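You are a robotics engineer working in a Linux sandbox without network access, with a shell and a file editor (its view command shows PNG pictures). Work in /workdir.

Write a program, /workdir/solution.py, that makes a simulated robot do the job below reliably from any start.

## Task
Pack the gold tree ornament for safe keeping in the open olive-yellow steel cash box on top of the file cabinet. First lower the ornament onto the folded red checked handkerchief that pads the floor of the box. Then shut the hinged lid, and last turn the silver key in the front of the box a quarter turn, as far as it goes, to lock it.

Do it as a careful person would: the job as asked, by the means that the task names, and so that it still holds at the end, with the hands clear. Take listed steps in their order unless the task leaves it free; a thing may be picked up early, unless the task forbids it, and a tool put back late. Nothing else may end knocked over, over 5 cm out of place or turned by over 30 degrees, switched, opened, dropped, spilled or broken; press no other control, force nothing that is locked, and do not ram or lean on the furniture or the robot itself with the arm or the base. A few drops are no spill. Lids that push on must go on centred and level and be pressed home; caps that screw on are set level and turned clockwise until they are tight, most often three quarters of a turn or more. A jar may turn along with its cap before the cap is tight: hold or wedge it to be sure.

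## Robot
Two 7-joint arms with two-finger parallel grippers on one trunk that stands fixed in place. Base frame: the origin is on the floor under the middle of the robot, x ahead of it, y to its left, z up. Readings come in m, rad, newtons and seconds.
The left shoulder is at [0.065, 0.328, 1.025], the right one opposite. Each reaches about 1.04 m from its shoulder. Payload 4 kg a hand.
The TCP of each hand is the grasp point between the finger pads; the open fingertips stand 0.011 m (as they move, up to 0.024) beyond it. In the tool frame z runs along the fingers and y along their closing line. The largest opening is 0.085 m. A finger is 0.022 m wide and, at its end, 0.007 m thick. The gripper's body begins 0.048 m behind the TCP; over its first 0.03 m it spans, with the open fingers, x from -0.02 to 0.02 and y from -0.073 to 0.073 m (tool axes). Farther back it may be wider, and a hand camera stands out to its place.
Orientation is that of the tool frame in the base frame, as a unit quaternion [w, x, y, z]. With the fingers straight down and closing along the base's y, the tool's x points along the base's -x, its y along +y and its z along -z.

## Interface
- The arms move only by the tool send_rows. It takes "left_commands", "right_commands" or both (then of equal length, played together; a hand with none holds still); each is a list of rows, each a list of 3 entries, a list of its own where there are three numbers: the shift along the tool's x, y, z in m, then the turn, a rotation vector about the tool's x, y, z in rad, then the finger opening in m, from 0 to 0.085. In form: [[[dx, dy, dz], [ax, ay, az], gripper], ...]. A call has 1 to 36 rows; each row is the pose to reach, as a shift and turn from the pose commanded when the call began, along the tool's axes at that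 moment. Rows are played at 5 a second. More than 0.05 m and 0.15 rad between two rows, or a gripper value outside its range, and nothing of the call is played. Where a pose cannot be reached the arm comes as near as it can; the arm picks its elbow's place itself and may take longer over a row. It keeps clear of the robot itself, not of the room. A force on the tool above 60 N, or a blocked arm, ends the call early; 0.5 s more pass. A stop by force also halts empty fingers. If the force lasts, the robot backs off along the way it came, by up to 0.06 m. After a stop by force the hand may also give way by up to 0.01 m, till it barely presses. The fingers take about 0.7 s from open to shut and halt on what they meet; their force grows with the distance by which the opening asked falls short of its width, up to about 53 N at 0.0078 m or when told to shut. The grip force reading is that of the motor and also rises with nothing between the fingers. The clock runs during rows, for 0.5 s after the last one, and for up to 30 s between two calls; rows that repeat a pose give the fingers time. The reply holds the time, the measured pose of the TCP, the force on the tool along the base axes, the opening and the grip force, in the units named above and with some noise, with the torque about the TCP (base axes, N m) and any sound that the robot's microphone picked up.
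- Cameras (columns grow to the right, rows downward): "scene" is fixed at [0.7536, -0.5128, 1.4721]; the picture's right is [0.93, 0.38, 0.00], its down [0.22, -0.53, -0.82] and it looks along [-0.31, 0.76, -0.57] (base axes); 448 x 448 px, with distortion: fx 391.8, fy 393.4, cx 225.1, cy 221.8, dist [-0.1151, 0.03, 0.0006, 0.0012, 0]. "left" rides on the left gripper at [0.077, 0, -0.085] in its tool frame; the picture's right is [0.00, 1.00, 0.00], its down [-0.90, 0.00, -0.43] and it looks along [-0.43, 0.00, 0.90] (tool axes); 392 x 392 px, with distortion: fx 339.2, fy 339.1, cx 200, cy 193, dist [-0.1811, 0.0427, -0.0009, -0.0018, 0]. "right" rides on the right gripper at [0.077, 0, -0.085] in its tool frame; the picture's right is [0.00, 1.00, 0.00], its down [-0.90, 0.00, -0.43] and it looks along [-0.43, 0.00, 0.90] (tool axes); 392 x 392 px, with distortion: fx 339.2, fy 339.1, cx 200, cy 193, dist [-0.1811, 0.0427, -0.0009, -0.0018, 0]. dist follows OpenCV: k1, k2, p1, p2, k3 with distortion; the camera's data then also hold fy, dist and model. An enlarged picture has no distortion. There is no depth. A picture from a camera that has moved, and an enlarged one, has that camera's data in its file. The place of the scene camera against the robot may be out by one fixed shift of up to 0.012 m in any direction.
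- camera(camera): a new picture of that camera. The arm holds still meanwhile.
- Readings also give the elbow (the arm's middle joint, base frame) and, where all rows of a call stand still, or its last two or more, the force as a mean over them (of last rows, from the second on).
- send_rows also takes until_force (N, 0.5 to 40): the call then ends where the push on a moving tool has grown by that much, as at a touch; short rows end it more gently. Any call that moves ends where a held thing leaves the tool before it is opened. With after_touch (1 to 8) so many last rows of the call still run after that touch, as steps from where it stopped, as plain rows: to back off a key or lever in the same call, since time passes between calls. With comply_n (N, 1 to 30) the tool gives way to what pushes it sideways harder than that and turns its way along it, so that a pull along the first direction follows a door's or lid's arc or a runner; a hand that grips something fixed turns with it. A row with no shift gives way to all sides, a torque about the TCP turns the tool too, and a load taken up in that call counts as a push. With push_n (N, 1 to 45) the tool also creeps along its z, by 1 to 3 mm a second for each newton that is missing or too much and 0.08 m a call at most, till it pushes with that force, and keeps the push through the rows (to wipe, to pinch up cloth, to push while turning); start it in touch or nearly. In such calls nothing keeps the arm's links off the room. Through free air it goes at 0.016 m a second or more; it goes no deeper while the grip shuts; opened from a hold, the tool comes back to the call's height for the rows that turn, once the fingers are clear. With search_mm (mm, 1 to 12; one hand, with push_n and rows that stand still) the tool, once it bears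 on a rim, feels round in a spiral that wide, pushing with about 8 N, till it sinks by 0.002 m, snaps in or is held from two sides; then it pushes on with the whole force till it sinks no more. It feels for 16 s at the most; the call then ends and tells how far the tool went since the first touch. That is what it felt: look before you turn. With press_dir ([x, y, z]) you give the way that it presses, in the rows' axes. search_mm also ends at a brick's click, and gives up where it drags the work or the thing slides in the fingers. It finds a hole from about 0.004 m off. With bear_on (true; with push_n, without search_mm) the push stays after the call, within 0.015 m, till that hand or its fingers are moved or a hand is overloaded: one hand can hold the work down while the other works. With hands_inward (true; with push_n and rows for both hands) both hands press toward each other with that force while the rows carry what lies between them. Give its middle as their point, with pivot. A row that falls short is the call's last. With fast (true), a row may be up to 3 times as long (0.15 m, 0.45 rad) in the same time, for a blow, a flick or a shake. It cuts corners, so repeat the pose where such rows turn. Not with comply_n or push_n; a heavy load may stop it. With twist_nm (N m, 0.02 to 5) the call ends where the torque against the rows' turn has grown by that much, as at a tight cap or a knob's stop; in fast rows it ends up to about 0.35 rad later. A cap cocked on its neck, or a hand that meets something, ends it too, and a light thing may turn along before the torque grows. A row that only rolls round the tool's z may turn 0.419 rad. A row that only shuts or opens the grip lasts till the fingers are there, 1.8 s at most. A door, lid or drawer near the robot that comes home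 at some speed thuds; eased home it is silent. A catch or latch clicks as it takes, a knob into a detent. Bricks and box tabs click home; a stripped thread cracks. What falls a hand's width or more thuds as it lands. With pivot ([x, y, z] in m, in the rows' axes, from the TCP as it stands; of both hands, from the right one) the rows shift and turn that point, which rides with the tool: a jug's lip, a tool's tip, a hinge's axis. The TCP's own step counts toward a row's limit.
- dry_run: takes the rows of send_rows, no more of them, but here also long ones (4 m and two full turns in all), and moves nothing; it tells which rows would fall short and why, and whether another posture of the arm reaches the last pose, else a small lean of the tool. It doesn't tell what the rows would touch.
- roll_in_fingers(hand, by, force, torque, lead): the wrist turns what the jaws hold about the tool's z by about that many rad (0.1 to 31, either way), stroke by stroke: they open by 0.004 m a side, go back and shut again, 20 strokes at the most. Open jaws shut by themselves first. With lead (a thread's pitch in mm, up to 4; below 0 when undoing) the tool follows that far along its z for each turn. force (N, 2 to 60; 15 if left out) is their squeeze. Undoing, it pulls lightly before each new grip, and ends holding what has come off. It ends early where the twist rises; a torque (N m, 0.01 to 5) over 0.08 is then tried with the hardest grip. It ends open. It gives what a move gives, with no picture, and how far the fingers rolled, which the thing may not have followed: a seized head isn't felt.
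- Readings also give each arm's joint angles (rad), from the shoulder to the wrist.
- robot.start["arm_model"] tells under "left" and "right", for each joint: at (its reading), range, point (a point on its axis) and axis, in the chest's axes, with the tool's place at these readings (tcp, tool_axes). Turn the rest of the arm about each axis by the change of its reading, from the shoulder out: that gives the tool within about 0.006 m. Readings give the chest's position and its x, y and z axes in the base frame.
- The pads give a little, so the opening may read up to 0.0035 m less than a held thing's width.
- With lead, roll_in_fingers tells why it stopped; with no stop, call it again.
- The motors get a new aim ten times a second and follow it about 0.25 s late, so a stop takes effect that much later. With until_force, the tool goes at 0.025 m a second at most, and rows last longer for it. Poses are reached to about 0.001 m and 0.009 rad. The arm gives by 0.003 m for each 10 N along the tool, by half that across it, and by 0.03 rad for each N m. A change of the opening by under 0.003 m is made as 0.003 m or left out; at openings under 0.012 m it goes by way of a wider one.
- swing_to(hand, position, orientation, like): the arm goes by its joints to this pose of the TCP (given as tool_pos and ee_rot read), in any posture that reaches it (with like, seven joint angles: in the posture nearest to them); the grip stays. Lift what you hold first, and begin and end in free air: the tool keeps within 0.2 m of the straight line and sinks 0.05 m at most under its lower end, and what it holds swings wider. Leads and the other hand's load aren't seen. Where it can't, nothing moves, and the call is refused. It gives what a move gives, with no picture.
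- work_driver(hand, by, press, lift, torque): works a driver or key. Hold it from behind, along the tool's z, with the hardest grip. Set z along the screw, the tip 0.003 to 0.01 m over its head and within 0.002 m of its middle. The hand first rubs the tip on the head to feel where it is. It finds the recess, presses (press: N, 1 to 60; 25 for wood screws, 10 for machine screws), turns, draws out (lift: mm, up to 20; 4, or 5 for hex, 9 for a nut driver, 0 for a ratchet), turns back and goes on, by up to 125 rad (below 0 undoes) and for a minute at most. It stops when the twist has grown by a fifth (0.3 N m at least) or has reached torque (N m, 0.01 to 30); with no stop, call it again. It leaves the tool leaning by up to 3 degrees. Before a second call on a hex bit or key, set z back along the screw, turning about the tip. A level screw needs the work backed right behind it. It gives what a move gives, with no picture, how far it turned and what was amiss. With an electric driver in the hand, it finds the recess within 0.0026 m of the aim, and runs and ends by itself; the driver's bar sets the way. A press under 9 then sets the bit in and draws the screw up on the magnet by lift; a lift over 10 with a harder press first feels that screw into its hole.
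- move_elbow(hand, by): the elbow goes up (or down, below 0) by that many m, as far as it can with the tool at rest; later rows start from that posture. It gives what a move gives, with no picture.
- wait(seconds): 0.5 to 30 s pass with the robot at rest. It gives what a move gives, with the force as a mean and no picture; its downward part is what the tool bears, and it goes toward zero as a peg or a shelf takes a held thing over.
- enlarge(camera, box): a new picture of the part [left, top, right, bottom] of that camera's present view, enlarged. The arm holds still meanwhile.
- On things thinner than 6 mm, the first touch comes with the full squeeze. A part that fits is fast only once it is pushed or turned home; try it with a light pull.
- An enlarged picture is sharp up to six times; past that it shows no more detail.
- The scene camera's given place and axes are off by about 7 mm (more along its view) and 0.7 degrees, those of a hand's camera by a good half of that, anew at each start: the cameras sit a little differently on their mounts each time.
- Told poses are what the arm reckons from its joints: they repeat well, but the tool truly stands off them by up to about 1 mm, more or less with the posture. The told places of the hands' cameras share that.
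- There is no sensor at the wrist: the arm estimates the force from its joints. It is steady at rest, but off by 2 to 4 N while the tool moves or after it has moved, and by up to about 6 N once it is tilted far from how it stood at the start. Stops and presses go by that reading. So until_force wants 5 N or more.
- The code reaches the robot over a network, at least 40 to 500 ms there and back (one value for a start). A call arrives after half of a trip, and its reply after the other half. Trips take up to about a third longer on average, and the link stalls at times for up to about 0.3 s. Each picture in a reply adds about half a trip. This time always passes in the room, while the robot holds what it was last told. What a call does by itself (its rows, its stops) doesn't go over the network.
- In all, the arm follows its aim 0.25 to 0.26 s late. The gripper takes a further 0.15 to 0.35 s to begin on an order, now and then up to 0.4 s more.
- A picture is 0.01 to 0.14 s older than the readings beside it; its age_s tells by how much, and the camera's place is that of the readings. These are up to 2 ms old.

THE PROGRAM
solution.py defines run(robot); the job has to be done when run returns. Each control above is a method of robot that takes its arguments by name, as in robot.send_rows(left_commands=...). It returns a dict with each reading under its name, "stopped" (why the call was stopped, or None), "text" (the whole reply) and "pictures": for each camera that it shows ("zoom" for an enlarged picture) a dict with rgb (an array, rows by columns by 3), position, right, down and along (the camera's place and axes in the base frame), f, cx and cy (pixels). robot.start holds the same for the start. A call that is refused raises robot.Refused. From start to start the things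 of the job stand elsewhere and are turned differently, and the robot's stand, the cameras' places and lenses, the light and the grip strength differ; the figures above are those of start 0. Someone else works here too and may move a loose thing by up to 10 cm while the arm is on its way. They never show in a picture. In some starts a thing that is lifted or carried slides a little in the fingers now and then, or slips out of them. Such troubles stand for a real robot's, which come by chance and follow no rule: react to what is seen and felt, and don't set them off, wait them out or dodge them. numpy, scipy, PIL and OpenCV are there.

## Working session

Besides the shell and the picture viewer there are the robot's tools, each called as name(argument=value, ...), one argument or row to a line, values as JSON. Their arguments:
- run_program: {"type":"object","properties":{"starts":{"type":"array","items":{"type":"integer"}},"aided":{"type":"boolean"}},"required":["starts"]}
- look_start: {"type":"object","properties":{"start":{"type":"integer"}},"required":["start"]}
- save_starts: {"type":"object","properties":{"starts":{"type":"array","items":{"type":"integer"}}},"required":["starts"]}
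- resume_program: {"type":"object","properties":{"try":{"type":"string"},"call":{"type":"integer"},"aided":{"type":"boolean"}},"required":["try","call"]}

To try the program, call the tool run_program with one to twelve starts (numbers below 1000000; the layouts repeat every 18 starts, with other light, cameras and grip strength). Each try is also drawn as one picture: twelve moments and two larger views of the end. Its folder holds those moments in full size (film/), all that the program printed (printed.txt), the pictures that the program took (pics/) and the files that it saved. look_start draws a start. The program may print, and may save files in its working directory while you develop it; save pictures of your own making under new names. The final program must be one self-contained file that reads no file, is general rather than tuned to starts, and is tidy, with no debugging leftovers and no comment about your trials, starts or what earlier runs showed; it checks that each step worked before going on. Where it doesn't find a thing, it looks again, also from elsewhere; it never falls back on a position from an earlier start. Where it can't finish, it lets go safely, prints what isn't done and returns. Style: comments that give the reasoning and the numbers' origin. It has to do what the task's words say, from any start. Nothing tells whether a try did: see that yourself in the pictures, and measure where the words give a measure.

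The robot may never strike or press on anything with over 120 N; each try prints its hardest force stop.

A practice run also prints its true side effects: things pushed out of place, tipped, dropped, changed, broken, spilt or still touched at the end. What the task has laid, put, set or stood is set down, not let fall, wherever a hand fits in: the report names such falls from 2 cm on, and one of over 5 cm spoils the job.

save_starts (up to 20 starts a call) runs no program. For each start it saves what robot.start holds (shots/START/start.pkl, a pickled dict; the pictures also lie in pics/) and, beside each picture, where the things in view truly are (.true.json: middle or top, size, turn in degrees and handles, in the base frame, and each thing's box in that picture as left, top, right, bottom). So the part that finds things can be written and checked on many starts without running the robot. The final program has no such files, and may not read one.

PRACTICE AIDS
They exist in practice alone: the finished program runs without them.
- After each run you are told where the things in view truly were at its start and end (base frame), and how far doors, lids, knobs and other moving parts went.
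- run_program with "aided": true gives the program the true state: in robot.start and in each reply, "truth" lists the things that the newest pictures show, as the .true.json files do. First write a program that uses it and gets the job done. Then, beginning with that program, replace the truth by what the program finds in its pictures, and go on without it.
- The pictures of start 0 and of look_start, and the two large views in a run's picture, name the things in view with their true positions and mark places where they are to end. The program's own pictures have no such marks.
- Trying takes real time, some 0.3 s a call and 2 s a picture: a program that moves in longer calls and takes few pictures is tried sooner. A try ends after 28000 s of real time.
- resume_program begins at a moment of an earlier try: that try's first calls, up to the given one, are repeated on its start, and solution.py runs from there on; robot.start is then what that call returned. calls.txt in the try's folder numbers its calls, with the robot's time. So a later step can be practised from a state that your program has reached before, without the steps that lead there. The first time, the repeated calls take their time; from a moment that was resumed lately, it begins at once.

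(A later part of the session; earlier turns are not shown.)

```bash
cd /workdir; cat src/c_arm.py; cat src/d_job.py; cat dev/hook.py; cat dev/build.sh
```

```text
def gripper_spheres(poses, opening, pads=True):
    """Centres and radii of spheres that cover the gripper and the wrist at these poses."""
    tip, half = fingertip(opening), opening / 2
    spheres = [(0, y, -0.068, 0.02) for y in (-0.025, 0, 0.025)]                # palm
    spheres += [(0, 0, z, 0.045) for z in np.arange(-0.115, -0.32, -0.025)]     # wrist
    spheres += [(-0.046, 0, z, 0.021) for z in (-0.092, -0.115)]                # side block
    spheres += [(0.082, 0, -0.097, 0.024), (0.055, 0, -0.11, 0.012)]            # hand camera
    spheres += [(0.056, y, -0.147, 0.026) for y in (-0.028, 0, 0.028)]          # its housing
    joint, knuckle = np.array([half + 0.014, tip - 0.047]), np.array([0.06, tip - 0.082])
    for x in (-0.007, 0.007):
        for side in (-1, 1):
            for t in np.linspace(0, 1, 4):                                      # finger links
                y, z = joint + t * (knuckle - joint)
                spheres.append((x, side * y, z, 0.011))
            if pads:
                spheres += [(x, side * (half + 0.004), tip - back, 0.0045)
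                            for back in np.arange(0.004, 0.04, 0.007)]
    spheres = np.array(spheres)
    return (np.vstack([spheres[:, :3] @ axes.T + p for p, axes in poses]),
            np.tile(spheres[:, 3], len(poses)))


def between(start, end, shift, angle):
    """Poses from `start` (left out) to `end`, at most `shift` and `angle` apart."""
    (p0, axes0), (p1, axes1) = start, end
    vector = turn_of(axes0.T @ axes1)
    count = int(max(np.linalg.norm(p1 - p0) / shift, np.linalg.norm(vector) / angle)) + 1
    return [(p0 + (p1 - p0) * t, axes0 @ turn(vector * t))
            for t in np.arange(1, count + 1) / count]


def filled(poses, shift, angle):
    """The first pose, and on through the others in even steps."""
    return [poses[0]] + [pose for start, end in zip(poses, poses[1:])
                         for pose in between(start, end, shift, angle)]


def shifted(pose, by):
    return pose[0] + by, pose[1]


def raised(pose, height):
    """The pose moved straight up to at least this height."""
    return shifted(pose, max(height - pose[0][2], 0) * Z)


def drawn_back(pose, by):
    """The pose moved back along the tool's own axis."""
    return shifted(pose, -by * pose[1][:, 2])


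def room(box, poses, opening, pads=True):
    """The least gap between the gripper and the box or the cabinet top at these poses."""
    centres, radii = gripper_spheres(poses, opening, pads)
    return np.min(box.distance(centres) - radii)


class Arm:
    """One arm: a model of its joints to plan with, and its moves."""

    def __init__(self, robot, hand, readings):
        self.robot, self.hand, self.readings = robot, hand, readings
        model = robot.start["arm_model"][hand]
        chest, chest_axes = np.array(readings["chest position"]), np.array(readings["chest axes"])
        self.model_angles, self.limits = np.array(model["at"]), np.array(model["range"])
        self.joint_points = np.array(model["point"]) @ chest_axes + chest
        self.joint_axes = np.array([unit(a) for a in np.array(model["axis"]) @ chest_axes])
        self.model_tcp = np.array(model["tcp"]) @ chest_axes + chest
        self.model_axes = Rotation.from_matrix((model["tool_axes"] @ chest_axes).T).as_matrix()
        self.shoulder = self.joint_points[1]
        self.opening = WIDEST
        self.aim = self.pose        # the pose last commanded
        self.heard = ""             # the replies since this was last cleared

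    def reading(self, name):
        return self.readings[f"{self.hand}_{name}"]

    @property
    def pose(self):
        w, x, y, z = self.reading("ee_rot")
        return np.array(self.reading("tool_pos")), Rotation.from_quat([x, y, z, w]).as_matrix()

    @property
    def width(self):
        return self.reading("grip_width")

    def forward(self, angles):
        """The tool's pose, and each joint's point and axis, at these joint angles."""
        rotation, shift, points, axes = np.eye(3), np.zeros(3), [], []
        for point, axis, angle in zip(self.joint_points, self.joint_axes,
                                      angles - self.model_angles):
            points.append(rotation @ point + shift)
            axes.append(rotation @ axis)
            rotation = rotation @ turn(axis * angle)
            shift = points[-1] - rotation @ point
        tool = rotation @ self.model_tcp + shift, rotation @ self.model_axes
        return tool, np.array(points), np.array(axes)

    def slack(self, angles):
        return np.minimum(angles - self.limits[:, 0], self.limits[:, 1] - angles)

    def solve(self, pose, angles=None):
        """Joint angles for a pose, or None. Without `angles` to start from, the posture is
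        the plain one: facing the target with the elbow up, over everything on the cabinet."""
        if angles is None:
            facing = heading(drawn_back(pose, 0.15)[0] - self.shoulder)
            angles = np.array([facing * self.joint_axes[0, 2], 0.6, 0, 1.4, 0, 0.7, 0])
        for _ in range(40):
            (position, axes), points, joint_axes = self.forward(angles)
            error = np.concatenate([pose[0] - position, 0.3 * turn_of(pose[1] @ axes.T)])
            if np.linalg.norm(error) < 0.001:
                return angles
            # Damped least squares, in which joints near their ends move least.
            slopes = np.vstack([np.cross(joint_axes, position - points).T, 0.3 * joint_axes.T])
            eager = slopes * np.clip(self.slack(angles) / 0.5, 0.05, 1)
            change = eager.T @ np.linalg.solve(eager @ slopes.T + 2e-4 * np.eye(6), error)
            angles = np.clip(angles + change * min(1, 0.3 / np.abs(change).max()), *self.limits.T)
        return None

    def margin(self, poses):
        """How near any joint comes to its end along these poses; below 0 if out of reach."""
        angles, least = None, np.inf
        for pose in poses:
            angles = self.solve(pose, angles)
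            if angles is None:
                return -1.0
            least = min(least, self.slack(angles).min())
        return least

    def rows(self, origin, poses):
        position, axes = origin
        return {f"{self.hand}_commands": [
            [((p - position) @ axes).tolist(), turn_of(axes.T @ a).tolist(), float(self.opening)]
            for p, a in poses]}

    def can_follow(self, poses):
        """Ask the robot whether it reaches these poses, in turn, from where it is."""
        try:
            return "short" not in self.robot.dry_run(**self.rows(self.pose, poses))["text"]
        except self.robot.Refused:
            return False

    def note(self, reply):
        self.readings.update(reply)
        self.heard += reply["text"]

    def move(self, poses, speed=0.2, spin=0.6, touching=False, **stops):
        """Go through the poses at `speed` (m/s) and `spin` (rad/s); rows play 5 a second.
        Rows count from the pose last commanded. In free air the measured pose stands for
        that, which keeps errors from adding up; while `touching` it would add the arm's
        give each time. Returns why the move stopped early, or None."""
        origin = self.aim if touching else self.pose
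        way = filled([origin, *poses], speed / 5, spin / 5)[1:] + [poses[-1]]
        for first in range(0, len(way), 36):
            part = way[first:first + 36]
            reply = self.robot.send_rows(**self.rows(origin, part), **stops)
            self.note(reply)
            stopped = reply["stopped"] or ("out of reach" if "out of reach" in reply["text"] else None)
            origin = self.aim = self.pose if stopped else part[-1]
            if stopped:
                return stopped
        return None

    def grip(self, opening):
        """Set the fingers, with the tool still. The rows give them 1.2 s, enough to arrive."""
        self.opening = opening
        self.note(self.robot.send_rows(**self.rows(self.aim, [self.aim] * 6)))

    def swing(self, pose):
        """Go to the pose by the joints, into the plain posture. Returns whether it did."""
        angles = self.solve(pose)
        if angles is None:
            return False
        x, y, z, w = Rotation.from_matrix(pose[1]).as_quat().tolist()
        try:
            self.note(self.robot.swing_to(hand=self.hand, position=pose[0].tolist(),
                                          orientation=[w, x, y, z], like=angles.tolist()))
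        except self.robot.Refused:
            return False
        self.aim = self.pose
        return np.linalg.norm(self.aim[0] - pose[0]) < 0.02


BALL_OPEN, BALL_GRIP = 0.075, 0.057
BALL_AHEAD = 0.004          # the ornament's middle beyond the TCP
TAB_OPEN, TAB_GRIP = 0.068, 0.047
OVER_LID = 0.38


def tab_pose(box, tilt):
    axes, along = leaning(box.yaw, tilt), box.lid_axes[:, 0]
    reach = 0.003 + 0.008 * abs(axes[:, 2] @ along) + FINGER_WIDTH / 2 * abs(axes[:, 0] @ along)
    point = box.on_lid([-LID_LENGTH - reach, 0, TAB_HEIGHT])
    return drawn_back((point, axes), fingertip(TAB_WIDTH) - 0.008)


def key_pose(box, tilt, roll):
    axes = turn(-roll * box.axes[:, 0]) @ leaning(box.yaw, tilt)
    return drawn_back((box.at([-0.108, 0, KEY_HEIGHT]), axes), fingertip(0) - 0.008)


class Job:
    def __init__(self, robot):
        self.robot = robot
        self.readings = dict(robot.start)
        self.arms = {hand: Arm(robot, hand, self.readings) for hand in ("left", "right")}
        self.mounts = {camera: np.zeros(6) for camera in ("scene", "left", "right")}
        self.arm = None
        self.surveyed = set()
        self.box = None
        self.cloth = None

    def view_of(self, camera, picture):
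        arm = self.arms.get(camera)
        return View(camera, picture, self.mounts[camera], arm and (*arm.pose, arm.width))

    def look(self, camera=None):
        camera = camera or self.arm.hand
        return self.view_of(camera, self.robot.camera(camera=camera)["pictures"][camera])

    def find_box(self):
        views = [self.view_of(*item) for item in self.robot.start["pictures"].items()]
        box, overlap = search_box(views)
        self.box, shares = fit_box(views, box, [0.03, 0.03, 0.03, 0.2, 0.2], (10, 5, 3), True)
        self.log("start", overlap, shares)
        return views

    def log(self, *a):
        pass

    def travel(self, pose):
        arm, box, here = self.arm, self.box, self.arm.pose
        enough = min(0.025, room(box, [here, pose], arm.opening)) - 0.003
        routes = [[pose]] + [[raised(here, box.z + h), raised(pose, box.z + h), pose]
                             for h in (0.16, 0.25, OVER_LID)]
        for route in routes:
            if (room(box, filled([here, *route], 0.02, 0.15), arm.opening) >= enough
                    and arm.can_follow(route)):
                if not arm.move(route):
                    return
                break
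        self.log("travel by swing")
        arm.move([raised(arm.pose, box.z + OVER_LID)])
        if not arm.swing(raised(pose, box.z + OVER_LID)) or arm.move([pose]):
            raise Trouble("no way")

    def viewpoint(self, target, distance, azimuth, tilt):
        options = [(a, t) for a in range(-90, 91, 15) for t in range(-20, 21, 10)]
        for a, t in sorted(options, key=lambda o: np.hypot(o[0], 2 * o[1])):
            axes = leaning(self.box.yaw + azimuth + a * DEG, tilt + t * DEG + CAMERA_PITCH)
            sight = (axes @ turn(-CAMERA_PITCH * Y))[:, 2]
            pose = target - distance * sight - axes @ CAMERA_AT, axes
            if room(self.box, [pose], WIDEST) > 0.035 and self.arm.margin([pose]) > 0.3:
                return pose
        raise Trouble("no viewpoint")

    def use(self, arm):
        if arm is self.arm:
            return
        for other in self.arms.values():
            if other is not arm:
                other.move([raised(other.pose, self.box.z + OVER_LID)])
                side = np.sign(other.shoulder[1])
                if not other.swing((other.shoulder + [0.22, 0.14 * side, 0.17], leaning(0.5 * side, 0.1))):
                    raise Trouble("park")
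        self.arm = arm
        middle = self.box.at([0.03, 0, 0.09])
        poses = [self.viewpoint(middle, d, a * DEG, t * DEG)
                 for d, a, t in ((0.44, -60, 25), (0.40, -10, 35), (0.40, 30, 10))]
        arm.opening = WIDEST
        arm.move([raised(arm.pose, self.box.z + OVER_LID)])
        if not arm.swing(raised(poses[0], self.box.z + OVER_LID)):
            raise Trouble("swing in")
        views = []
        for pose in poses:
            self.travel(pose)
            views.append(self.look())
        views.append(self.look("scene"))
        self.box, shares = fit_box(views, self.box, [0.02, 0.02, 0.02, 0.1, 0.1], (14, 7, 3), True)
        self.log("survey", shares)
        self.box, shares = fit_box(views, self.box, [0.02, 0.02, 0.02, 0.1, 0.1], (6, 3, 3), True, True)
        self.log("survey+pads", shares, self.mounts[arm.hand])
        return views

    def refit(self):
        view = self.look()
        self.box, shares = fit_box([view], self.box, [0.004, 0.004, 0.0005, 0.02, 0.05], (8, 4, 3))
        self.log("refit", shares)
        return view

    def best(self, options):
        return max(options, key=lambda o: o[0])

    def plan_carry(self, ball, rest):
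        box, best = self.box, None
        height = box.z + RIM + BALL_FOOT + 0.012

        def holding(point, azimuth, tilt):
            return drawn_back((point, leaning(azimuth, tilt)), BALL_AHEAD)

        def choices(arm, point, tilt, over_tray):
            found = []
            for azimuth in heading(point - arm.shoulder) + np.arange(-90, 91, 10) * DEG:
                low = holding(point, azimuth, tilt)
                poses = [low, shifted(low, 0.04 * Z), shifted(low, 0.08 * Z)]
                quality = room(box, poses, BALL_OPEN) / 0.02
                if over_tray:
                    centres, radii = gripper_spheres([low], BALL_OPEN, pads=False)
                    quality = min(quality, (np.min(centres[:, 2] - radii) - box.z - TRAY_RIM + 0.005) / 0.012)
                if quality > 0.1:
                    quality = min(quality, arm.margin(poses[::2]) / 0.5, 1)
                if quality > 0.1:
                    found.append((quality, azimuth))
            return found

        for arm in self.arms.values():
            for tilt in np.arange(0, 56, 5) * DEG:
                picks = choices(arm, ball, tilt, True)
                places = choices(arm, rest, tilt, False) if picks else []
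                for q1, a1 in picks:
                    for q2, a2 in places:
                        score = min(q1, q2) + 0.1 * (q1 + q2) - 0.05 * abs(a1 - a2) - 0.2 * tilt + 0.25 * (arm is self.arm)
                        if best is None or score > best[0]:
                            best = score, arm, tilt, a1, a2, q1, q2
        if best is None:
            raise Trouble("unreachable")
        self.log("plan", best[1].hand, best[0], np.array(best[2:5]) / DEG, best[5:])
        return best[1], leaning(best[3], best[2]), leaning(best[4], best[2])

    def pack(self, views):
        box = self.box
        balls = [b for v in views if (b := find_ornament(v, box)) is not None]
        ball = np.mean([v.on_level(v.project(b), box.z + 0.037)[0] for v in views if (b := find_ornament(v, box)) is not None], axis=0)
        rest = box.at([0, 0, CLOTH_TOP + BALL_FOOT])
        arm, pick, place = self.plan_carry(ball, rest)
        views = self.use(arm)
        self.log("cloth", [find_cloth(v, self.box) for v in views])
        for attempt in range(3):
            arm.opening = BALL_OPEN
            for height in (0.14, 0.075):
                self.travel(drawn_back((ball + height * Z, pick), BALL_AHEAD))
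                seen = find_ornament(self.look(), self.box)
                self.log("ball", seen)
                if seen is None:
                    self.look("scene")
                    raise Trouble("ball lost")
                moved, ball = np.linalg.norm((seen - ball)[:2]), seen
                if moved > 0.02:
                    self.look("scene")
                    break
            else:
                break
        box = self.box
        ball[2] = box.z + 0.037
        low = drawn_back((ball, pick), BALL_AHEAD)
        arm.move([shifted(low, 0.075 * Z)])
        self.log("down", arm.move([low], speed=0.04, until_force=8))
        self.log("ball", find_ornament(self.look(), self.box))
        arm.grip(BALL_GRIP)
        self.look()
        carry = box.z + RIM + BALL_FOOT + 0.012
        self.log("lift", arm.move([shifted(low, (carry - ball[2]) * Z)], speed=0.06))
        self.log("ball", find_ornament(self.look(), self.box))
        b = box.local(ball)
        way = [(box.at([0.0, b[1], carry - box.z]), pick), (box.at([0, 0, carry - box.z]), place)]
        self.log("carry", arm.move([drawn_back(p, BALL_AHEAD) for p in way], speed=0.1, spin=0.4))
        self.log("ball", find_ornament(self.look(), self.box))
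        self.look("scene")
        down = drawn_back((box.at([0, 0, CLOTH_TOP + BALL_FOOT]), place), BALL_AHEAD)
        self.log("lower", arm.move([shifted(down, -0.003 * Z)], speed=0.04, until_force=6), arm.pose[0] - down[0])
        self.log("ball", find_ornament(self.look(), self.box))
        arm.grip(BALL_OPEN)
        arm.move([shifted(down, 0.12 * Z)], speed=0.08)
        self.log("ball", find_ornament(self.look(), self.box))

    def shut(self):
        options = []
        for arm in self.arms.values():
            for t0, t1 in ((45, 45), (60, 30), (40, 25), (55, 45)):
                poses = [tab_pose(replace(self.box, lid=a), t * DEG) for a, t in zip(np.linspace(self.box.lid, 0, 6), np.linspace(t0, t1, 6))]
                options.append((min(arm.margin(poses), 0.6) + 0.3 * (arm is self.arm), arm, t0 * DEG, t1 * DEG))
        score, arm, t0, t1 = self.best(options)
        self.log("lid plan", arm.hand, score, t0 / DEG, t1 / DEG)
        self.use(arm)
        arm.opening = TAB_OPEN
        self.travel(self.viewpoint(self.box.at([0.06, 0, 0.14]), 0.34, 0, t0 - CAMERA_PITCH))
        self.refit()
        box = self.box
        self.travel(drawn_back(tab_pose(box, t0), 0.05))
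        self.look()
        self.log("to tab", arm.move([tab_pose(box, t0)], speed=0.04, until_force=8))
        arm.grip(TAB_GRIP)
        arm.heard = ""
        for a, b in zip(np.linspace(0, 1, 4), np.linspace(0, 1, 4)[1:]):
            arc = [tab_pose(replace(box, lid=box.lid + t * (6 * DEG - box.lid)), t0 + t * (t1 - t0)) for t in np.linspace(a, b, 10)[1:]]
            self.log("arc", arm.move(arc, speed=0.08, touching=True))
        self.log("home", arm.move([tab_pose(replace(box, lid=a * DEG), t1) for a in (3, 0, -2)], speed=0.03, touching=True, until_force=12), "click" in arm.heard, arm.pose[0] - tab_pose(replace(box, lid=0), t1)[0])
        arm.grip(TAB_OPEN)
        self.box = replace(box, lid=0.0)
        arm.move([drawn_back(tab_pose(self.box, t1), 0.06)], speed=0.1)

    def lock(self):
        options = []
        for arm in self.arms.values():
            for tilt in np.arange(30, 56, 5) * DEG:
                poses = [key_pose(self.box, tilt, r * DEG) for r in (0, 25, 45, 20, -10, -45, -20, 0)]
                options.append((min(arm.margin(poses) / 0.4, room(self.box, poses, 0.04, False) / 0.015, 1) + 0.3 * (arm is self.arm), arm, tilt))
        score, arm, tilt = self.best(options)
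        self.log("key plan", arm.hand, score, tilt / DEG)
        self.use(arm)
        arm.opening = 0.06
        self.travel(self.viewpoint(self.box.at([-0.03, 0, 0.06]), 0.33, 0, 25 * DEG))
        self.refit()
        box = self.box
        self.travel(self.viewpoint(self.box.at([-0.1, 0, KEY_HEIGHT]), 0.2, 0, 35 * DEG))
        self.look()
        for r0, r1, opening in ((0, 45, 0.04), (-45, 2, 0.025)):
            arm.opening = opening
            self.travel(drawn_back(key_pose(box, tilt, r0 * DEG), 0.045))
            self.look()
            self.log("to key", arm.move([key_pose(box, tilt, r0 * DEG)], speed=0.04, until_force=8))
            arm.grip(0.0)
            arm.heard = ""
            self.log("turn", arm.move([key_pose(box, tilt, r * DEG) for r in np.linspace(r0, r1, 16)[1:]], spin=0.3, touching=True), "click" in arm.heard)
            arm.grip(opening)
            arm.move([drawn_back(key_pose(box, tilt, r1 * DEG), 0.045)], speed=0.08)
            self.travel(self.viewpoint(self.box.at([-0.1, 0, KEY_HEIGHT]), 0.2, 0, 35 * DEG))
            self.look()
        self.travel(self.viewpoint(self.box.at([-0.03, 0, 0.06]), 0.33, 0, 25 * DEG))
        self.refit()


def run(robot):
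    job = Job(robot)
    try:
        job.pack(job.find_box())
        job.shut()
        job.lock()
    except Trouble as trouble:
        print("not done:", trouble)


# ---- dev hook ----
import pickle as _pk, sys as _sys
_out=open('log.txt','w')
def _fmt(a):
    if isinstance(a,np.ndarray) and a.ndim==1: return '['+' '.join('%.4g'%x if abs(x)>=1 else '%.4f'%x for x in a)+']'
    if isinstance(a,(list,tuple)): return '('+' '.join(_fmt(x) for x in a)+')'
    if isinstance(a,(float,np.floating)): return '%.3f'%a
    return str(a)
def _w(*a): _out.write(' '.join(_fmt(x) for x in a)+'\n'); _out.flush()
_T={}; _N=[0]
def _truth(r):
    for t in r.get('truth',[]) or []: _T[t['name']]=t
class _Rb:
    def __init__(s,r): s.r=r; s.start=r.start; s.Refused=r.Refused; _truth(r.start)
    def __getattr__(s,n):
        def f(**k):
            try: r=getattr(s.r,n)(**k)
            except s.r.Refused as e: _w('   REFUSED',n,e); raise
            _truth(r)
            extra=[l for l in r['text'].split('\n') if not l.startswith(('left_','right_','clock','chest','taken')) and 'allow a turn' not in l]
            if n=='dry_run':
                if 'short' in r['text']: _w('   dry',r['text'][:150])
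            elif 'clock' in r:
                h=k.get('hand') or ('left' if 'left_commands' in k else 'right')
                _w('   %s %s t%.0f'%(n[:5],h[0],r['clock']),'F',r[h+'_contact_force'].__repr__(),'T',r[h+'_ft_torque'].__repr__(),'w %.4f %.0f'%(r[h+'_grip_width'],r[h+'_gripper_force']),'q',str(np.round(r[h+'_joint angles'],1).tolist()).replace(' ',''),'ez %.2f'%r[h+'_elbow'][2],*extra)
            s.last=r
            return r
        return f
_view_of=Job.view_of
def _vo(self,camera,picture):
    v=_view_of(self,camera,picture); v.tag='%02d_%s'%(_N[0],camera); _N[0]+=1
    _pk.dump(dict(picture,camera=camera,tool=v.tool,mount=v.mount.copy(),box=self.box and self.box.numbers,truth=dict(_T),step=_sys._getframe(2).f_code.co_name),open(v.tag+'.pkl','wb'))
    _w('   pic',v.tag)
    return v
Job.view_of=_vo
def _log(self,*a):
    e=[]
    if a[0] in('start','survey','survey+pads','refit') and 'folded handkerchief' in _T:
        p=np.array(_T['cash box lid']['pivot']); e=['ERR hinge',np.round((self.box.at(HINGE)-p)*1e3,1).tolist(),'yaw %.2f'%(self.box.yaw/DEG-45),'lid %.2f'%(self.box.lid/DEG-_T['cash box lid']['now'])]
    if a[0]=='ball' and a[1] is not None and 'tree ornament' in _T: e=['ERR',np.round((a[1]-_T['tree ornament']['centre'])*1e3,1).tolist()]
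    _w(*a,*[str(x) for x in e])
Job.log=_log
_run=run
def run(robot):
    _run(_Rb(robot))
#!/bin/bash
cd /workdir; cat src/a_geometry.py src/b_vision.py src/c_arm.py src/d_job.py > solution.py
[ "$1" = final ] || cat dev/hook.py >> solution.py
python3 -c "import ast;ast.parse(open('solution.py').read())"
```

```bash
cd /workdir; for s in 0 5 11; do echo == $s; ls runs/007_start$s; done; cat runs/007_start5/log.txt | cut -c1-260; cat dev/mont.py dev/viz.py dev/kin.py
```

```text
== 0
00_scene.pkl
01_right.pkl
02_left.pkl
03_left.pkl
04_left.pkl
05_left.pkl
06_scene.pkl
07_left.pkl
08_left.pkl
09_scene.pkl
calls.txt
film
film.png
log.txt
pics
printed.txt
solution.py
== 5
00_scene.pkl
01_right.pkl
02_left.pkl
03_left.pkl
04_left.pkl
05_left.pkl
06_scene.pkl
07_left.pkl
08_left.pkl
09_scene.pkl
10_left.pkl
11_left.pkl
12_left.pkl
13_left.pkl
14_left.pkl
15_left.pkl
16_scene.pkl
17_left.pkl
18_left.pkl
19_left.pkl
20_left.pkl
21_left.pkl
22_left.pkl
23_left.pkl
24_left.pkl
25_left.pkl
26_left.pkl
27_left.pkl
calls.txt
film
film.png
log.txt
pics
printed.txt
solution.py
== 11
00_scene.pkl
01_right.pkl
02_left.pkl
03_left.pkl
04_left.pkl
05_left.pkl
06_scene.pkl
07_left.pkl
08_left.pkl
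09_scene.pkl
calls.txt
film
film.png
log.txt
pics
printed.txt
solution.py
   pic 00_scene
   pic 01_right
   pic 02_left
start 0.834 (0.818 0.841 0.637) ERR hinge [2.2, -3.6, -2.2] yaw 0.03 lid 0.37
plan left 1.196 [0.0000 -106.5 -111] (1 1)
   send_ r t3 F [0.0, 0.0, 0.0] T [0.02, -0.01, 0.02] w 0.0852 0 q [0.7,0.2,-0.0,1.3,0.0,1.6,2.5] ez 1.44
   swing r t10 F [0.4, -0.5, 1.0] T [0.19, 0.11, -0.08] w 0.0852 0 q [-0.6,-0.2,0.0,1.5,-0.0,1.7,0.1] ez 1.44
   send_ l t11 F [1.9, -2.5, -0.1] T [0.32, 0.25, 0.04] w 0.0852 0 q [-0.5,0.2,-1.0,1.5,0.2,1.6,2.7] ez 1.44
   swing l t25 F [0.9, 0.3, 1.8] T [-0.15, 0.55, 0.05] w 0.0852 0 q [1.8,-0.2,0.2,2.2,1.0,1.4,-1.9] ez 1.44
   send_ l t26 F [2.2, -1.7, 3.3] T [-0.06, 0.73, 0.32] w 0.0852 0 q [1.8,-0.2,0.2,2.2,1.0,1.3,-2.0] ez 1.44
   pic 03_left
   send_ l t28 F [2.4, 0.3, 0.7] T [-0.21, 0.21, 0.24] w 0.0852 0 q [1.7,0.6,0.4,1.7,0.7,1.5,-2.3] ez 1.38
   pic 04_left
   send_ l t31 F [0.6, -1.6, 1.5] T [-0.07, 0.0, 0.1] w 0.0852 0 q [1.2,0.5,0.4,1.2,0.4,1.7,-1.9] ez 1.39
   pic 05_left
   pic 06_scene
survey (0.776 0.900 0.636 0.811) ERR hinge [0.2, 1.6, -1.0] yaw 0.10 lid -0.08
survey+pads (0.786 0.903 0.649 0.804) [0.0040 -0.0020 -0.0048 0.0050 -0.0033 -0.0031] ERR hinge [0.3, 1.6, -0.6] yaw 0.12 lid 0.01
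cloth ([-0.0016 -0.0010 0.0130] [-0.0027 0.0001 0.0130] [-0.0013 -0.0001 0.0130] [-0.0017 -0.0038 0.0130])
   send_ l t37 F [0.9, -0.3, 1.7] T [-0.03, 0.13, 0.03] w 0.0751 0 q [0.4,1.1,-0.4,0.5,0.3,1.6,1.3] ez 1.22
   pic 07_left
ball [0.6717 0.0373 0.7581] ERR [1.7, 3.3, -11.9]
   send_ l t38 F [1.4, -0.4, 0.6] T [0.02, 0.16, -0.01] w 0.0751 0 q [0.3,1.1,-0.4,0.7,0.3,1.3,1.3] ez 1.21
   pic 08_left
ball [0.6112 0.0221 0.7580] ERR [-3.8, 5.1, -12.0]
   pic 09_scene
   send_ l t40 F [2.1, -1.2, 3.2] T [0.12, 0.22, -0.1] w 0.0751 0 q [0.4,0.9,-0.4,0.9,0.3,1.3,1.2] ez 1.28
   pic 10_left
ball [0.6156 0.0198 0.7579] ERR [0.6, 2.8, -12.1]
   send_ l t41 F [0.4, -0.3, 1.9] T [-0.01, 0.1, 0.07] w 0.0751 0 q [0.4,1.0,-0.4,1.0,0.3,1.2,1.2] ez 1.26
   pic 11_left
ball [0.6156 0.0201 0.7612] ERR [0.6, 3.1, -8.8]
   send_ l t42 F [1.6, -0.2, -0.1] T [0.04, 0.2, 0.01] w 0.0751 0 q [0.4,1.0,-0.4,1.0,0.3,1.2,1.2] ez 1.26
   send_ l t46 F [0.6, -0.2, 4.7] T [-0.15, 0.15, -0.04] w 0.0757 1 q [0.4,1.0,-0.3,1.0,0.3,1.1,1.2] ez 1.24 stopped in row 9 (left hand): the force on the tool changed by as much as was asked; the commanded pose now lies on the row's line, as far along as the
down stopped in row 9 (left hand): the force on the tool changed by as much as was asked; the commanded pose now lies on the row's line, as far along as the tool got
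   pic 12_left
ball [0.6152 0.0196 0.7653] ERR [0.2, 2.6, -4.7]
   send_ l t48 F [0.3, -1.7, 8.1] T [0.06, 0.28, -0.11] w 0.0576 1 q [0.4,1.0,-0.3,1.0,0.3,1.1,1.2] ez 1.24
   pic 13_left
   send_ l t50 F [2.7, -0.7, 0.6] T [0.11, 0.24, -0.19] w 0.0576 0 q [0.4,1.0,-0.4,1.0,0.3,1.2,1.2] ez 1.26
lift None
   pic 14_left
ball [0.6163 0.0201 0.7605] ERR [1.3, 3.1, -9.5]
   send_ l t53 F [1.7, -3.8, 1.6] T [0.57, 0.14, -0.12] w 0.0576 0 q [0.2,0.6,-0.4,1.8,0.3,0.8,1.1] ez 1.37
carry None
   pic 15_left
ball None
   pic 16_scene
   send_ l t57 F [1.8, -2.4, 2.6] T [0.22, 0.16, 0.01] w 0.0576 0 q [0.3,0.7,-0.3,1.8,0.4,0.6,1.1] ez 1.34
lower None [-0.0003 0.0005 -0.0027]
   pic 17_left
ball None
   send_ l t60 F [1.8, -2.6, 2.5] T [0.25, 0.17, 0.01] w 0.0757 0 q [0.3,0.7,-0.3,1.8,0.4,0.6,1.1] ez 1.34
   send_ l t62 F [2.4, -2.5, 0.7] T [0.26, 0.28, -0.24] w 0.0757 0 q [0.2,0.5,-0.5,1.7,0.3,1.0,1.2] ez 1.39
   pic 18_left
ball None
lid plan left 0.900 45.000 45.000
   send_ l t68 F [1.9, -1.7, -0.2] T [0.12, 0.12, 0.22] w 0.0683 0 q [1.3,0.4,0.3,1.6,0.6,1.5,-2.0] ez 1.41
   pic 19_left
refit (0.669) ERR hinge [-0.6, -0.1, -0.2] yaw 0.44 lid 1.00
   send_ l t70 F [0.9, -0.8, 1.1] T [0.03, 0.15, 0.13] w 0.0683 0 q [1.0,0.4,0.4,1.7,0.7,1.1,-1.8] ez 1.41
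   pic 20_left
   send_ l t73 F [0.9, -2.8, 1.5] T [-0.03, 0.16, 0.47] w 0.0683 0 q [1.0,0.5,0.4,1.8,0.7,0.9,-1.9] ez 1.40
to tab None
   send_ l t75 F [1.9, -2.0, 1.6] T [-0.11, 0.06, 0.5] w 0.0500 23 q [1.0,0.5,0.4,1.8,0.7,0.9,-1.9] ez 1.40
   send_ l t78 F [-0.4, 1.4, 1.6] T [-0.03, 0.06, 0.34] w 0.0500 22 q [1.2,0.5,0.4,1.8,0.7,1.1,-2.0] ez 1.40
arc None
   send_ l t80 F [4.0, 0.8, -0.2] T [0.03, 0.54, 0.72] w 0.0500 23 q [1.4,0.6,0.3,1.7,0.6,1.2,-2.2] ez 1.37
arc None
   send_ l t83 F [4.4, -0.1, 1.2] T [-0.03, 0.33, 0.44] w 0.0500 23 q [1.4,0.8,0.3,1.7,0.6,1.1,-2.4] ez 1.32
arc None
   send_ l t84 F [1.3, -2.0, 2.9] T [0.13, 0.22, 0.5] w 0.0500 23 q [1.4,0.8,0.3,1.7,0.6,1.1,-2.4] ez 1.31 heard: click stopped in row 4 (left hand): the force on the tool changed by as much as was asked; the commanded pose now lies on the row's line, as far a
home stopped in row 4 (left hand): the force on the tool changed by as much as was asked; the commanded pose now lies on the row's line, as far along as the tool got True [0.0027 0.0014 0.0150]
   send_ l t86 F [0.7, -2.5, 1.8] T [0.07, 0.17, 0.21] w 0.0689 0 q [1.4,0.8,0.3,1.7,0.6,1.1,-2.4] ez 1.31
   send_ l t88 F [0.4, -0.5, 1.0] T [-0.06, 0.22, 0.01] w 0.0689 0 q [1.5,0.8,0.3,1.6,0.5,1.2,-2.4] ez 1.32
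key plan left 1.300 55.000
   send_ l t89 F [1.0, -1.3, -1.1] T [0.1, 0.02, 0.1] w 0.0609 0 q [1.5,0.7,0.3,1.5,0.6,1.5,-2.3] ez 1.35
   pic 21_left
refit (0.833) ERR hinge [-0.2, 2.2, 0.3] yaw 0.52 lid 0.83
   send_ l t91 F [1.8, 0.2, 1.2] T [-0.22, 0.25, 0.27] w 0.0609 0 q [1.6,1.1,0.3,1.4,0.5,1.4,-2.5] ez 1.23
   pic 22_left
   send_ l t93 F [1.5, -2.3, 0.7] T [0.05, 0.1, 0.42] w 0.0396 0 q [1.6,1.0,0.3,1.5,0.5,1.3,-2.5] ez 1.24
   pic 23_left
   send_ l t95 F [1.1, -2.1, 1.5] T [-0.06, 0.09, 0.37] w 0.0396 0 q [1.5,1.0,0.3,1.6,0.6,1.1,-2.5] ez 1.23
to key None
   send_ l t98 F [1.0, -1.7, 1.3] T [-0.09, 0.05, 0.02] w 0.0219 55 q [1.5,1.0,0.3,1.6,0.6,1.1,-2.5] ez 1.23
   send_ l t100 F [0.9, -3.7, 2.8] T [0.18, 0.22, 0.44] w 0.0219 55 q [1.6,1.0,0.4,1.8,0.7,1.0,-2.8] ez 1.24 left hand out of reach, approached as far as the arm can: row 6 (row 6: the arm would meet the robot's body; short by 0.0 m and 0.052 rad)
turn out of reach False
   send_ l t102 F [1.0, -3.3, 1.8] T [0.12, 0.14, 0.38] w 0.0405 0 q [1.6,1.0,0.4,1.8,0.7,1.0,-2.8] ez 1.24
   send_ l t102 F [0.9, -3.2, 1.8] T [0.12, 0.13, 0.36] w 0.0405 0 q [1.6,1.0,0.4,1.8,0.7,1.0,-2.8] ez 1.24 left hand out of reach, approached as far as the arm can: row 1 (row 1: the arm would meet the robot's body; short by 0.009 m and 0.105 rad)
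   send_ l t104 F [2.4, -1.5, 1.1] T [0.01, 0.36, 0.39] w 0.0405 0 q [1.6,1.1,0.3,1.4,0.6,1.4,-2.5] ez 1.23
   pic 24_left
   send_ l t106 F [-0.7, -0.2, 0.4] T [-0.1, -0.09, 0.07] w 0.0252 0 q [1.3,1.3,0.1,0.9,0.5,1.9,-1.7] ez 1.12
   pic 25_left
   send_ l t109 F [0.6, -1.9, 0.9] T [0.03, -0.09, 0.22] w 0.0252 0 q [1.3,1.3,0.1,1.0,0.5,1.8,-1.7] ez 1.13
to key None
   send_ l t111 F [0.0, -4.3, 0.0] T [0.14, -0.19, 0.02] w 0.0027 51 q [1.3,1.3,0.1,1.0,0.5,1.8,-1.7] ez 1.13
   send_ l t115 F [1.3, -4.6, 6.5] T [0.7, 0.8, 0.07] w 0.0032 52 q [1.5,1.0,0.3,1.6,0.6,1.1,-2.5] ez 1.24 heard: click
turn None True
   send_ l t118 F [0.6, -3.0, 1.8] T [0.22, 0.1, 0.29] w 0.0248 0 q [1.5,1.0,0.3,1.6,0.6,1.1,-2.5] ez 1.24
   send_ l t119 F [0.5, 0.7, 1.1] T [-0.13, 0.17, -0.05] w 0.0248 0 q [1.6,1.0,0.3,1.6,0.6,1.2,-2.6] ez 1.25
   send_ l t120 F [0.7, -1.2, -0.1] T [-0.03, 0.04, 0.16] w 0.0248 0 q [1.6,1.1,0.3,1.4,0.6,1.4,-2.5] ez 1.23
   pic 26_left
   send_ l t122 F [1.4, -2.2, 0.2] T [0.15, 0.09, 0.29] w 0.0248 0 q [1.6,0.7,0.3,1.5,0.6,1.5,-2.3] ez 1.35
   pic 27_left
refit (0.873) ERR hinge [0.3, 1.7, 0.7] yaw 0.41 lid 0.61
import sys,pickle,glob,cv2,numpy as np
# mont.py out cols size files...
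out,cols,size=sys.argv[1],int(sys.argv[2]),int(sys.argv[3]); ims=[]
for f in sys.argv[4:]:
    if f.endswith('.pkl'):
        r=pickle.load(open(f,'rb')); im=(list(r['pictures'].values())[0] if 'pictures' in r else r)['rgb'][:,:,::-1]
    else: im=cv2.imread(f)
    im=cv2.resize(np.ascontiguousarray(im),(size,size*im.shape[0]//im.shape[1]),interpolation=cv2.INTER_CUBIC)
    c=np.zeros((size,size,3),np.uint8); c[:min(size,im.shape[0])]=im[:size]; im=c
    cv2.putText(im,'/'.join(f.split('/')[1:])[-34:],(3,14),0,0.45,(0,255,0),1); ims.append(im)
while len(ims)%cols: ims.append(np.zeros_like(ims[0]))
cv2.imwrite(out,np.vstack([np.hstack(ims[i:i+cols]) for i in range(0,len(ims),cols)]))
def overlay(v,rgb,box,reach=3,z=1):
    im=np.ascontiguousarray(cv2.resize(rgb[:,:,::-1],None,fx=z,fy=z,interpolation=cv2.INTER_CUBIC))
    w,e,n,_=outline_edges(v,box,reach); m=np.vstack(box.parts()); r=np.sum((v.project(w@m)-e)*n,1)
    for p in v.project(outline_weights(v,box)[0]@m): cv2.circle(im,tuple(np.int32((p+.5)*z)),0,(255,255,255),-1)
    for p,x in zip(e,r): cv2.circle(im,tuple(np.int32((p+.5)*z)),1,(0,255,0) if abs(x)<0.7 else (0,0,255) if x>0 else (255,0,0),-1)
    return im
from base import *
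import json
class Arm:
    def __init__(s,start,h):
        m=start['arm_model'][h]; C=np.array(start['chest axes']).T; c=np.array(start['chest position'])
        s.q0=np.array(m['at']); s.lim=np.array(m['range'])
        s.pt=np.array(m['point'])@C.T+c; s.ax=np.array([unit(a) for a in m['axis']])@C.T
        s.p0=C@m['tcp']+c; s.R0=Rot.from_matrix(C@np.array(m['tool_axes']).T).as_matrix()
        s.K=np.array([[[0,-a[2],a[1]],[a[2],0,-a[0]],[-a[1],a[0],0]] for a in s.ax]); s.K2=s.K@s.K
    def fk(s,q):
        d=q-s.q0; Rs=np.eye(3)+np.sin(d)[:,None,None]*s.K+(1-np.cos(d))[:,None,None]*s.K2
        R=np.eye(3); t=np.zeros(3); P=np.empty((7,3)); A=np.empty((7,3))
        for i in range(7):
            P[i]=R@s.pt[i]+t; A[i]=R@s.ax[i]; R=R@Rs[i]; t=P[i]-R@s.pt[i]
        return R@s.p0+t,R@s.R0,P,A
    def ik(s,p,R,q,n=30):
        q=q.copy()
        for _ in range(n):
            p1,R1,P,A=s.fk(q); e=np.r_[p-p1,0.3*cv2.Rodrigues(R@R1.T)[0].ravel()]
            if np.linalg.norm(e)<3e-4: return q,True
            J=np.vstack([np.cross(A,p1-P).T,0.3*A.T])
            m=np.minimum(q-s.lim[:,0],s.lim[:,1]-q); w=np.clip(m/0.3,0.05,1)
            dq=w*(J.T@np.linalg.solve((J*w)@J.T+1e-4*np.eye(6),e))
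            q=np.clip(q+dq*min(1,0.3/np.abs(dq).max()),s.lim[:,0],s.lim[:,1])
        return q,False
def lean(az,tilt):
    a,t=np.radians([az,tilt]); return frame([np.sin(t)*np.cos(a),np.sin(t)*np.sin(a),-np.cos(t)],np.array([np.sin(a),-np.cos(a),0]))
def things(i):
    T={}
    for cam in ['scene','left','right']:
        for t in json.load(open(f'shots/{i}/pics/000_{cam}.true.json'))['things']: T.setdefault(t['name'],t)
    return T
def start(i): return pickle.load(open(f'shots/{i}/start.pkl','rb'))
u=unit([1,1,0]); v=np.cross(Z,u); B=np.column_stack([u,v,Z])
```

```bash
cd /workdir; cat shots/0/pics/*scene*.true.json | head -150; nproc; free -g
```

```text
{"time_s": 0.0, "things": [{"name": "tree ornament", "centre": [0.819, 0.112, 0.77], "size": [0.062, 0.062, 0.058], "yaw": -135.0, "tilt": 0, "foot_top_z": [0.741, 0.799], "box": [353, 322, 382, 352]}, {"name": "folded handkerchief", "centre": [0.593, 0.182, 0.741], "size": [0.1, 0.1, 0.009], "yaw": -135.0, "tilt": 0, "foot_top_z": [0.737, 0.746], "box": [251, 280, 304, 319]}, {"name": "cash box lid", "centre": [0.688, 0.278, 0.886], "handles": [[0.705, 0.295, 0.98]], "moves": "turns", "axis": [-0.71, 0.71, 0.0], "pivot": [0.656, 0.246, 0.803], "now": 105.0, "shut_open": [0.0, 105.0], "box": [285, 183, 378, 302]}, {"name": "cash box key", "centre": [0.521, 0.111, 0.778], "handles": [[0.515, 0.105, 0.778]], "moves": "turns", "axis": [0.71, 0.71, 0.0], "pivot": [0.529, 0.119, 0.778], "now": 90.0, "shut_open": [0.0, 90.0], "box": [233, 295, 246, 305]}]}2
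               total        used        free      shared  buff/cache   available
Mem:               3           0           3           0           0           3
Swap:              0           0           0
```

```bash
cd /workdir; python3 dev/mont.py dev/m.png 3 520 runs/007_start5/07_left.pkl runs/007_start5/08_left.pkl runs/007_start5/10_left.pkl runs/007_start5/11_left.pkl runs/007_start5/12_left.pkl runs/007_start5/09_scene.pkl runs/007_start0/07_left.pkl runs/007_start0/08_left.pkl runs/007_start11/08_left.pkl
```

```text
(no output)
```

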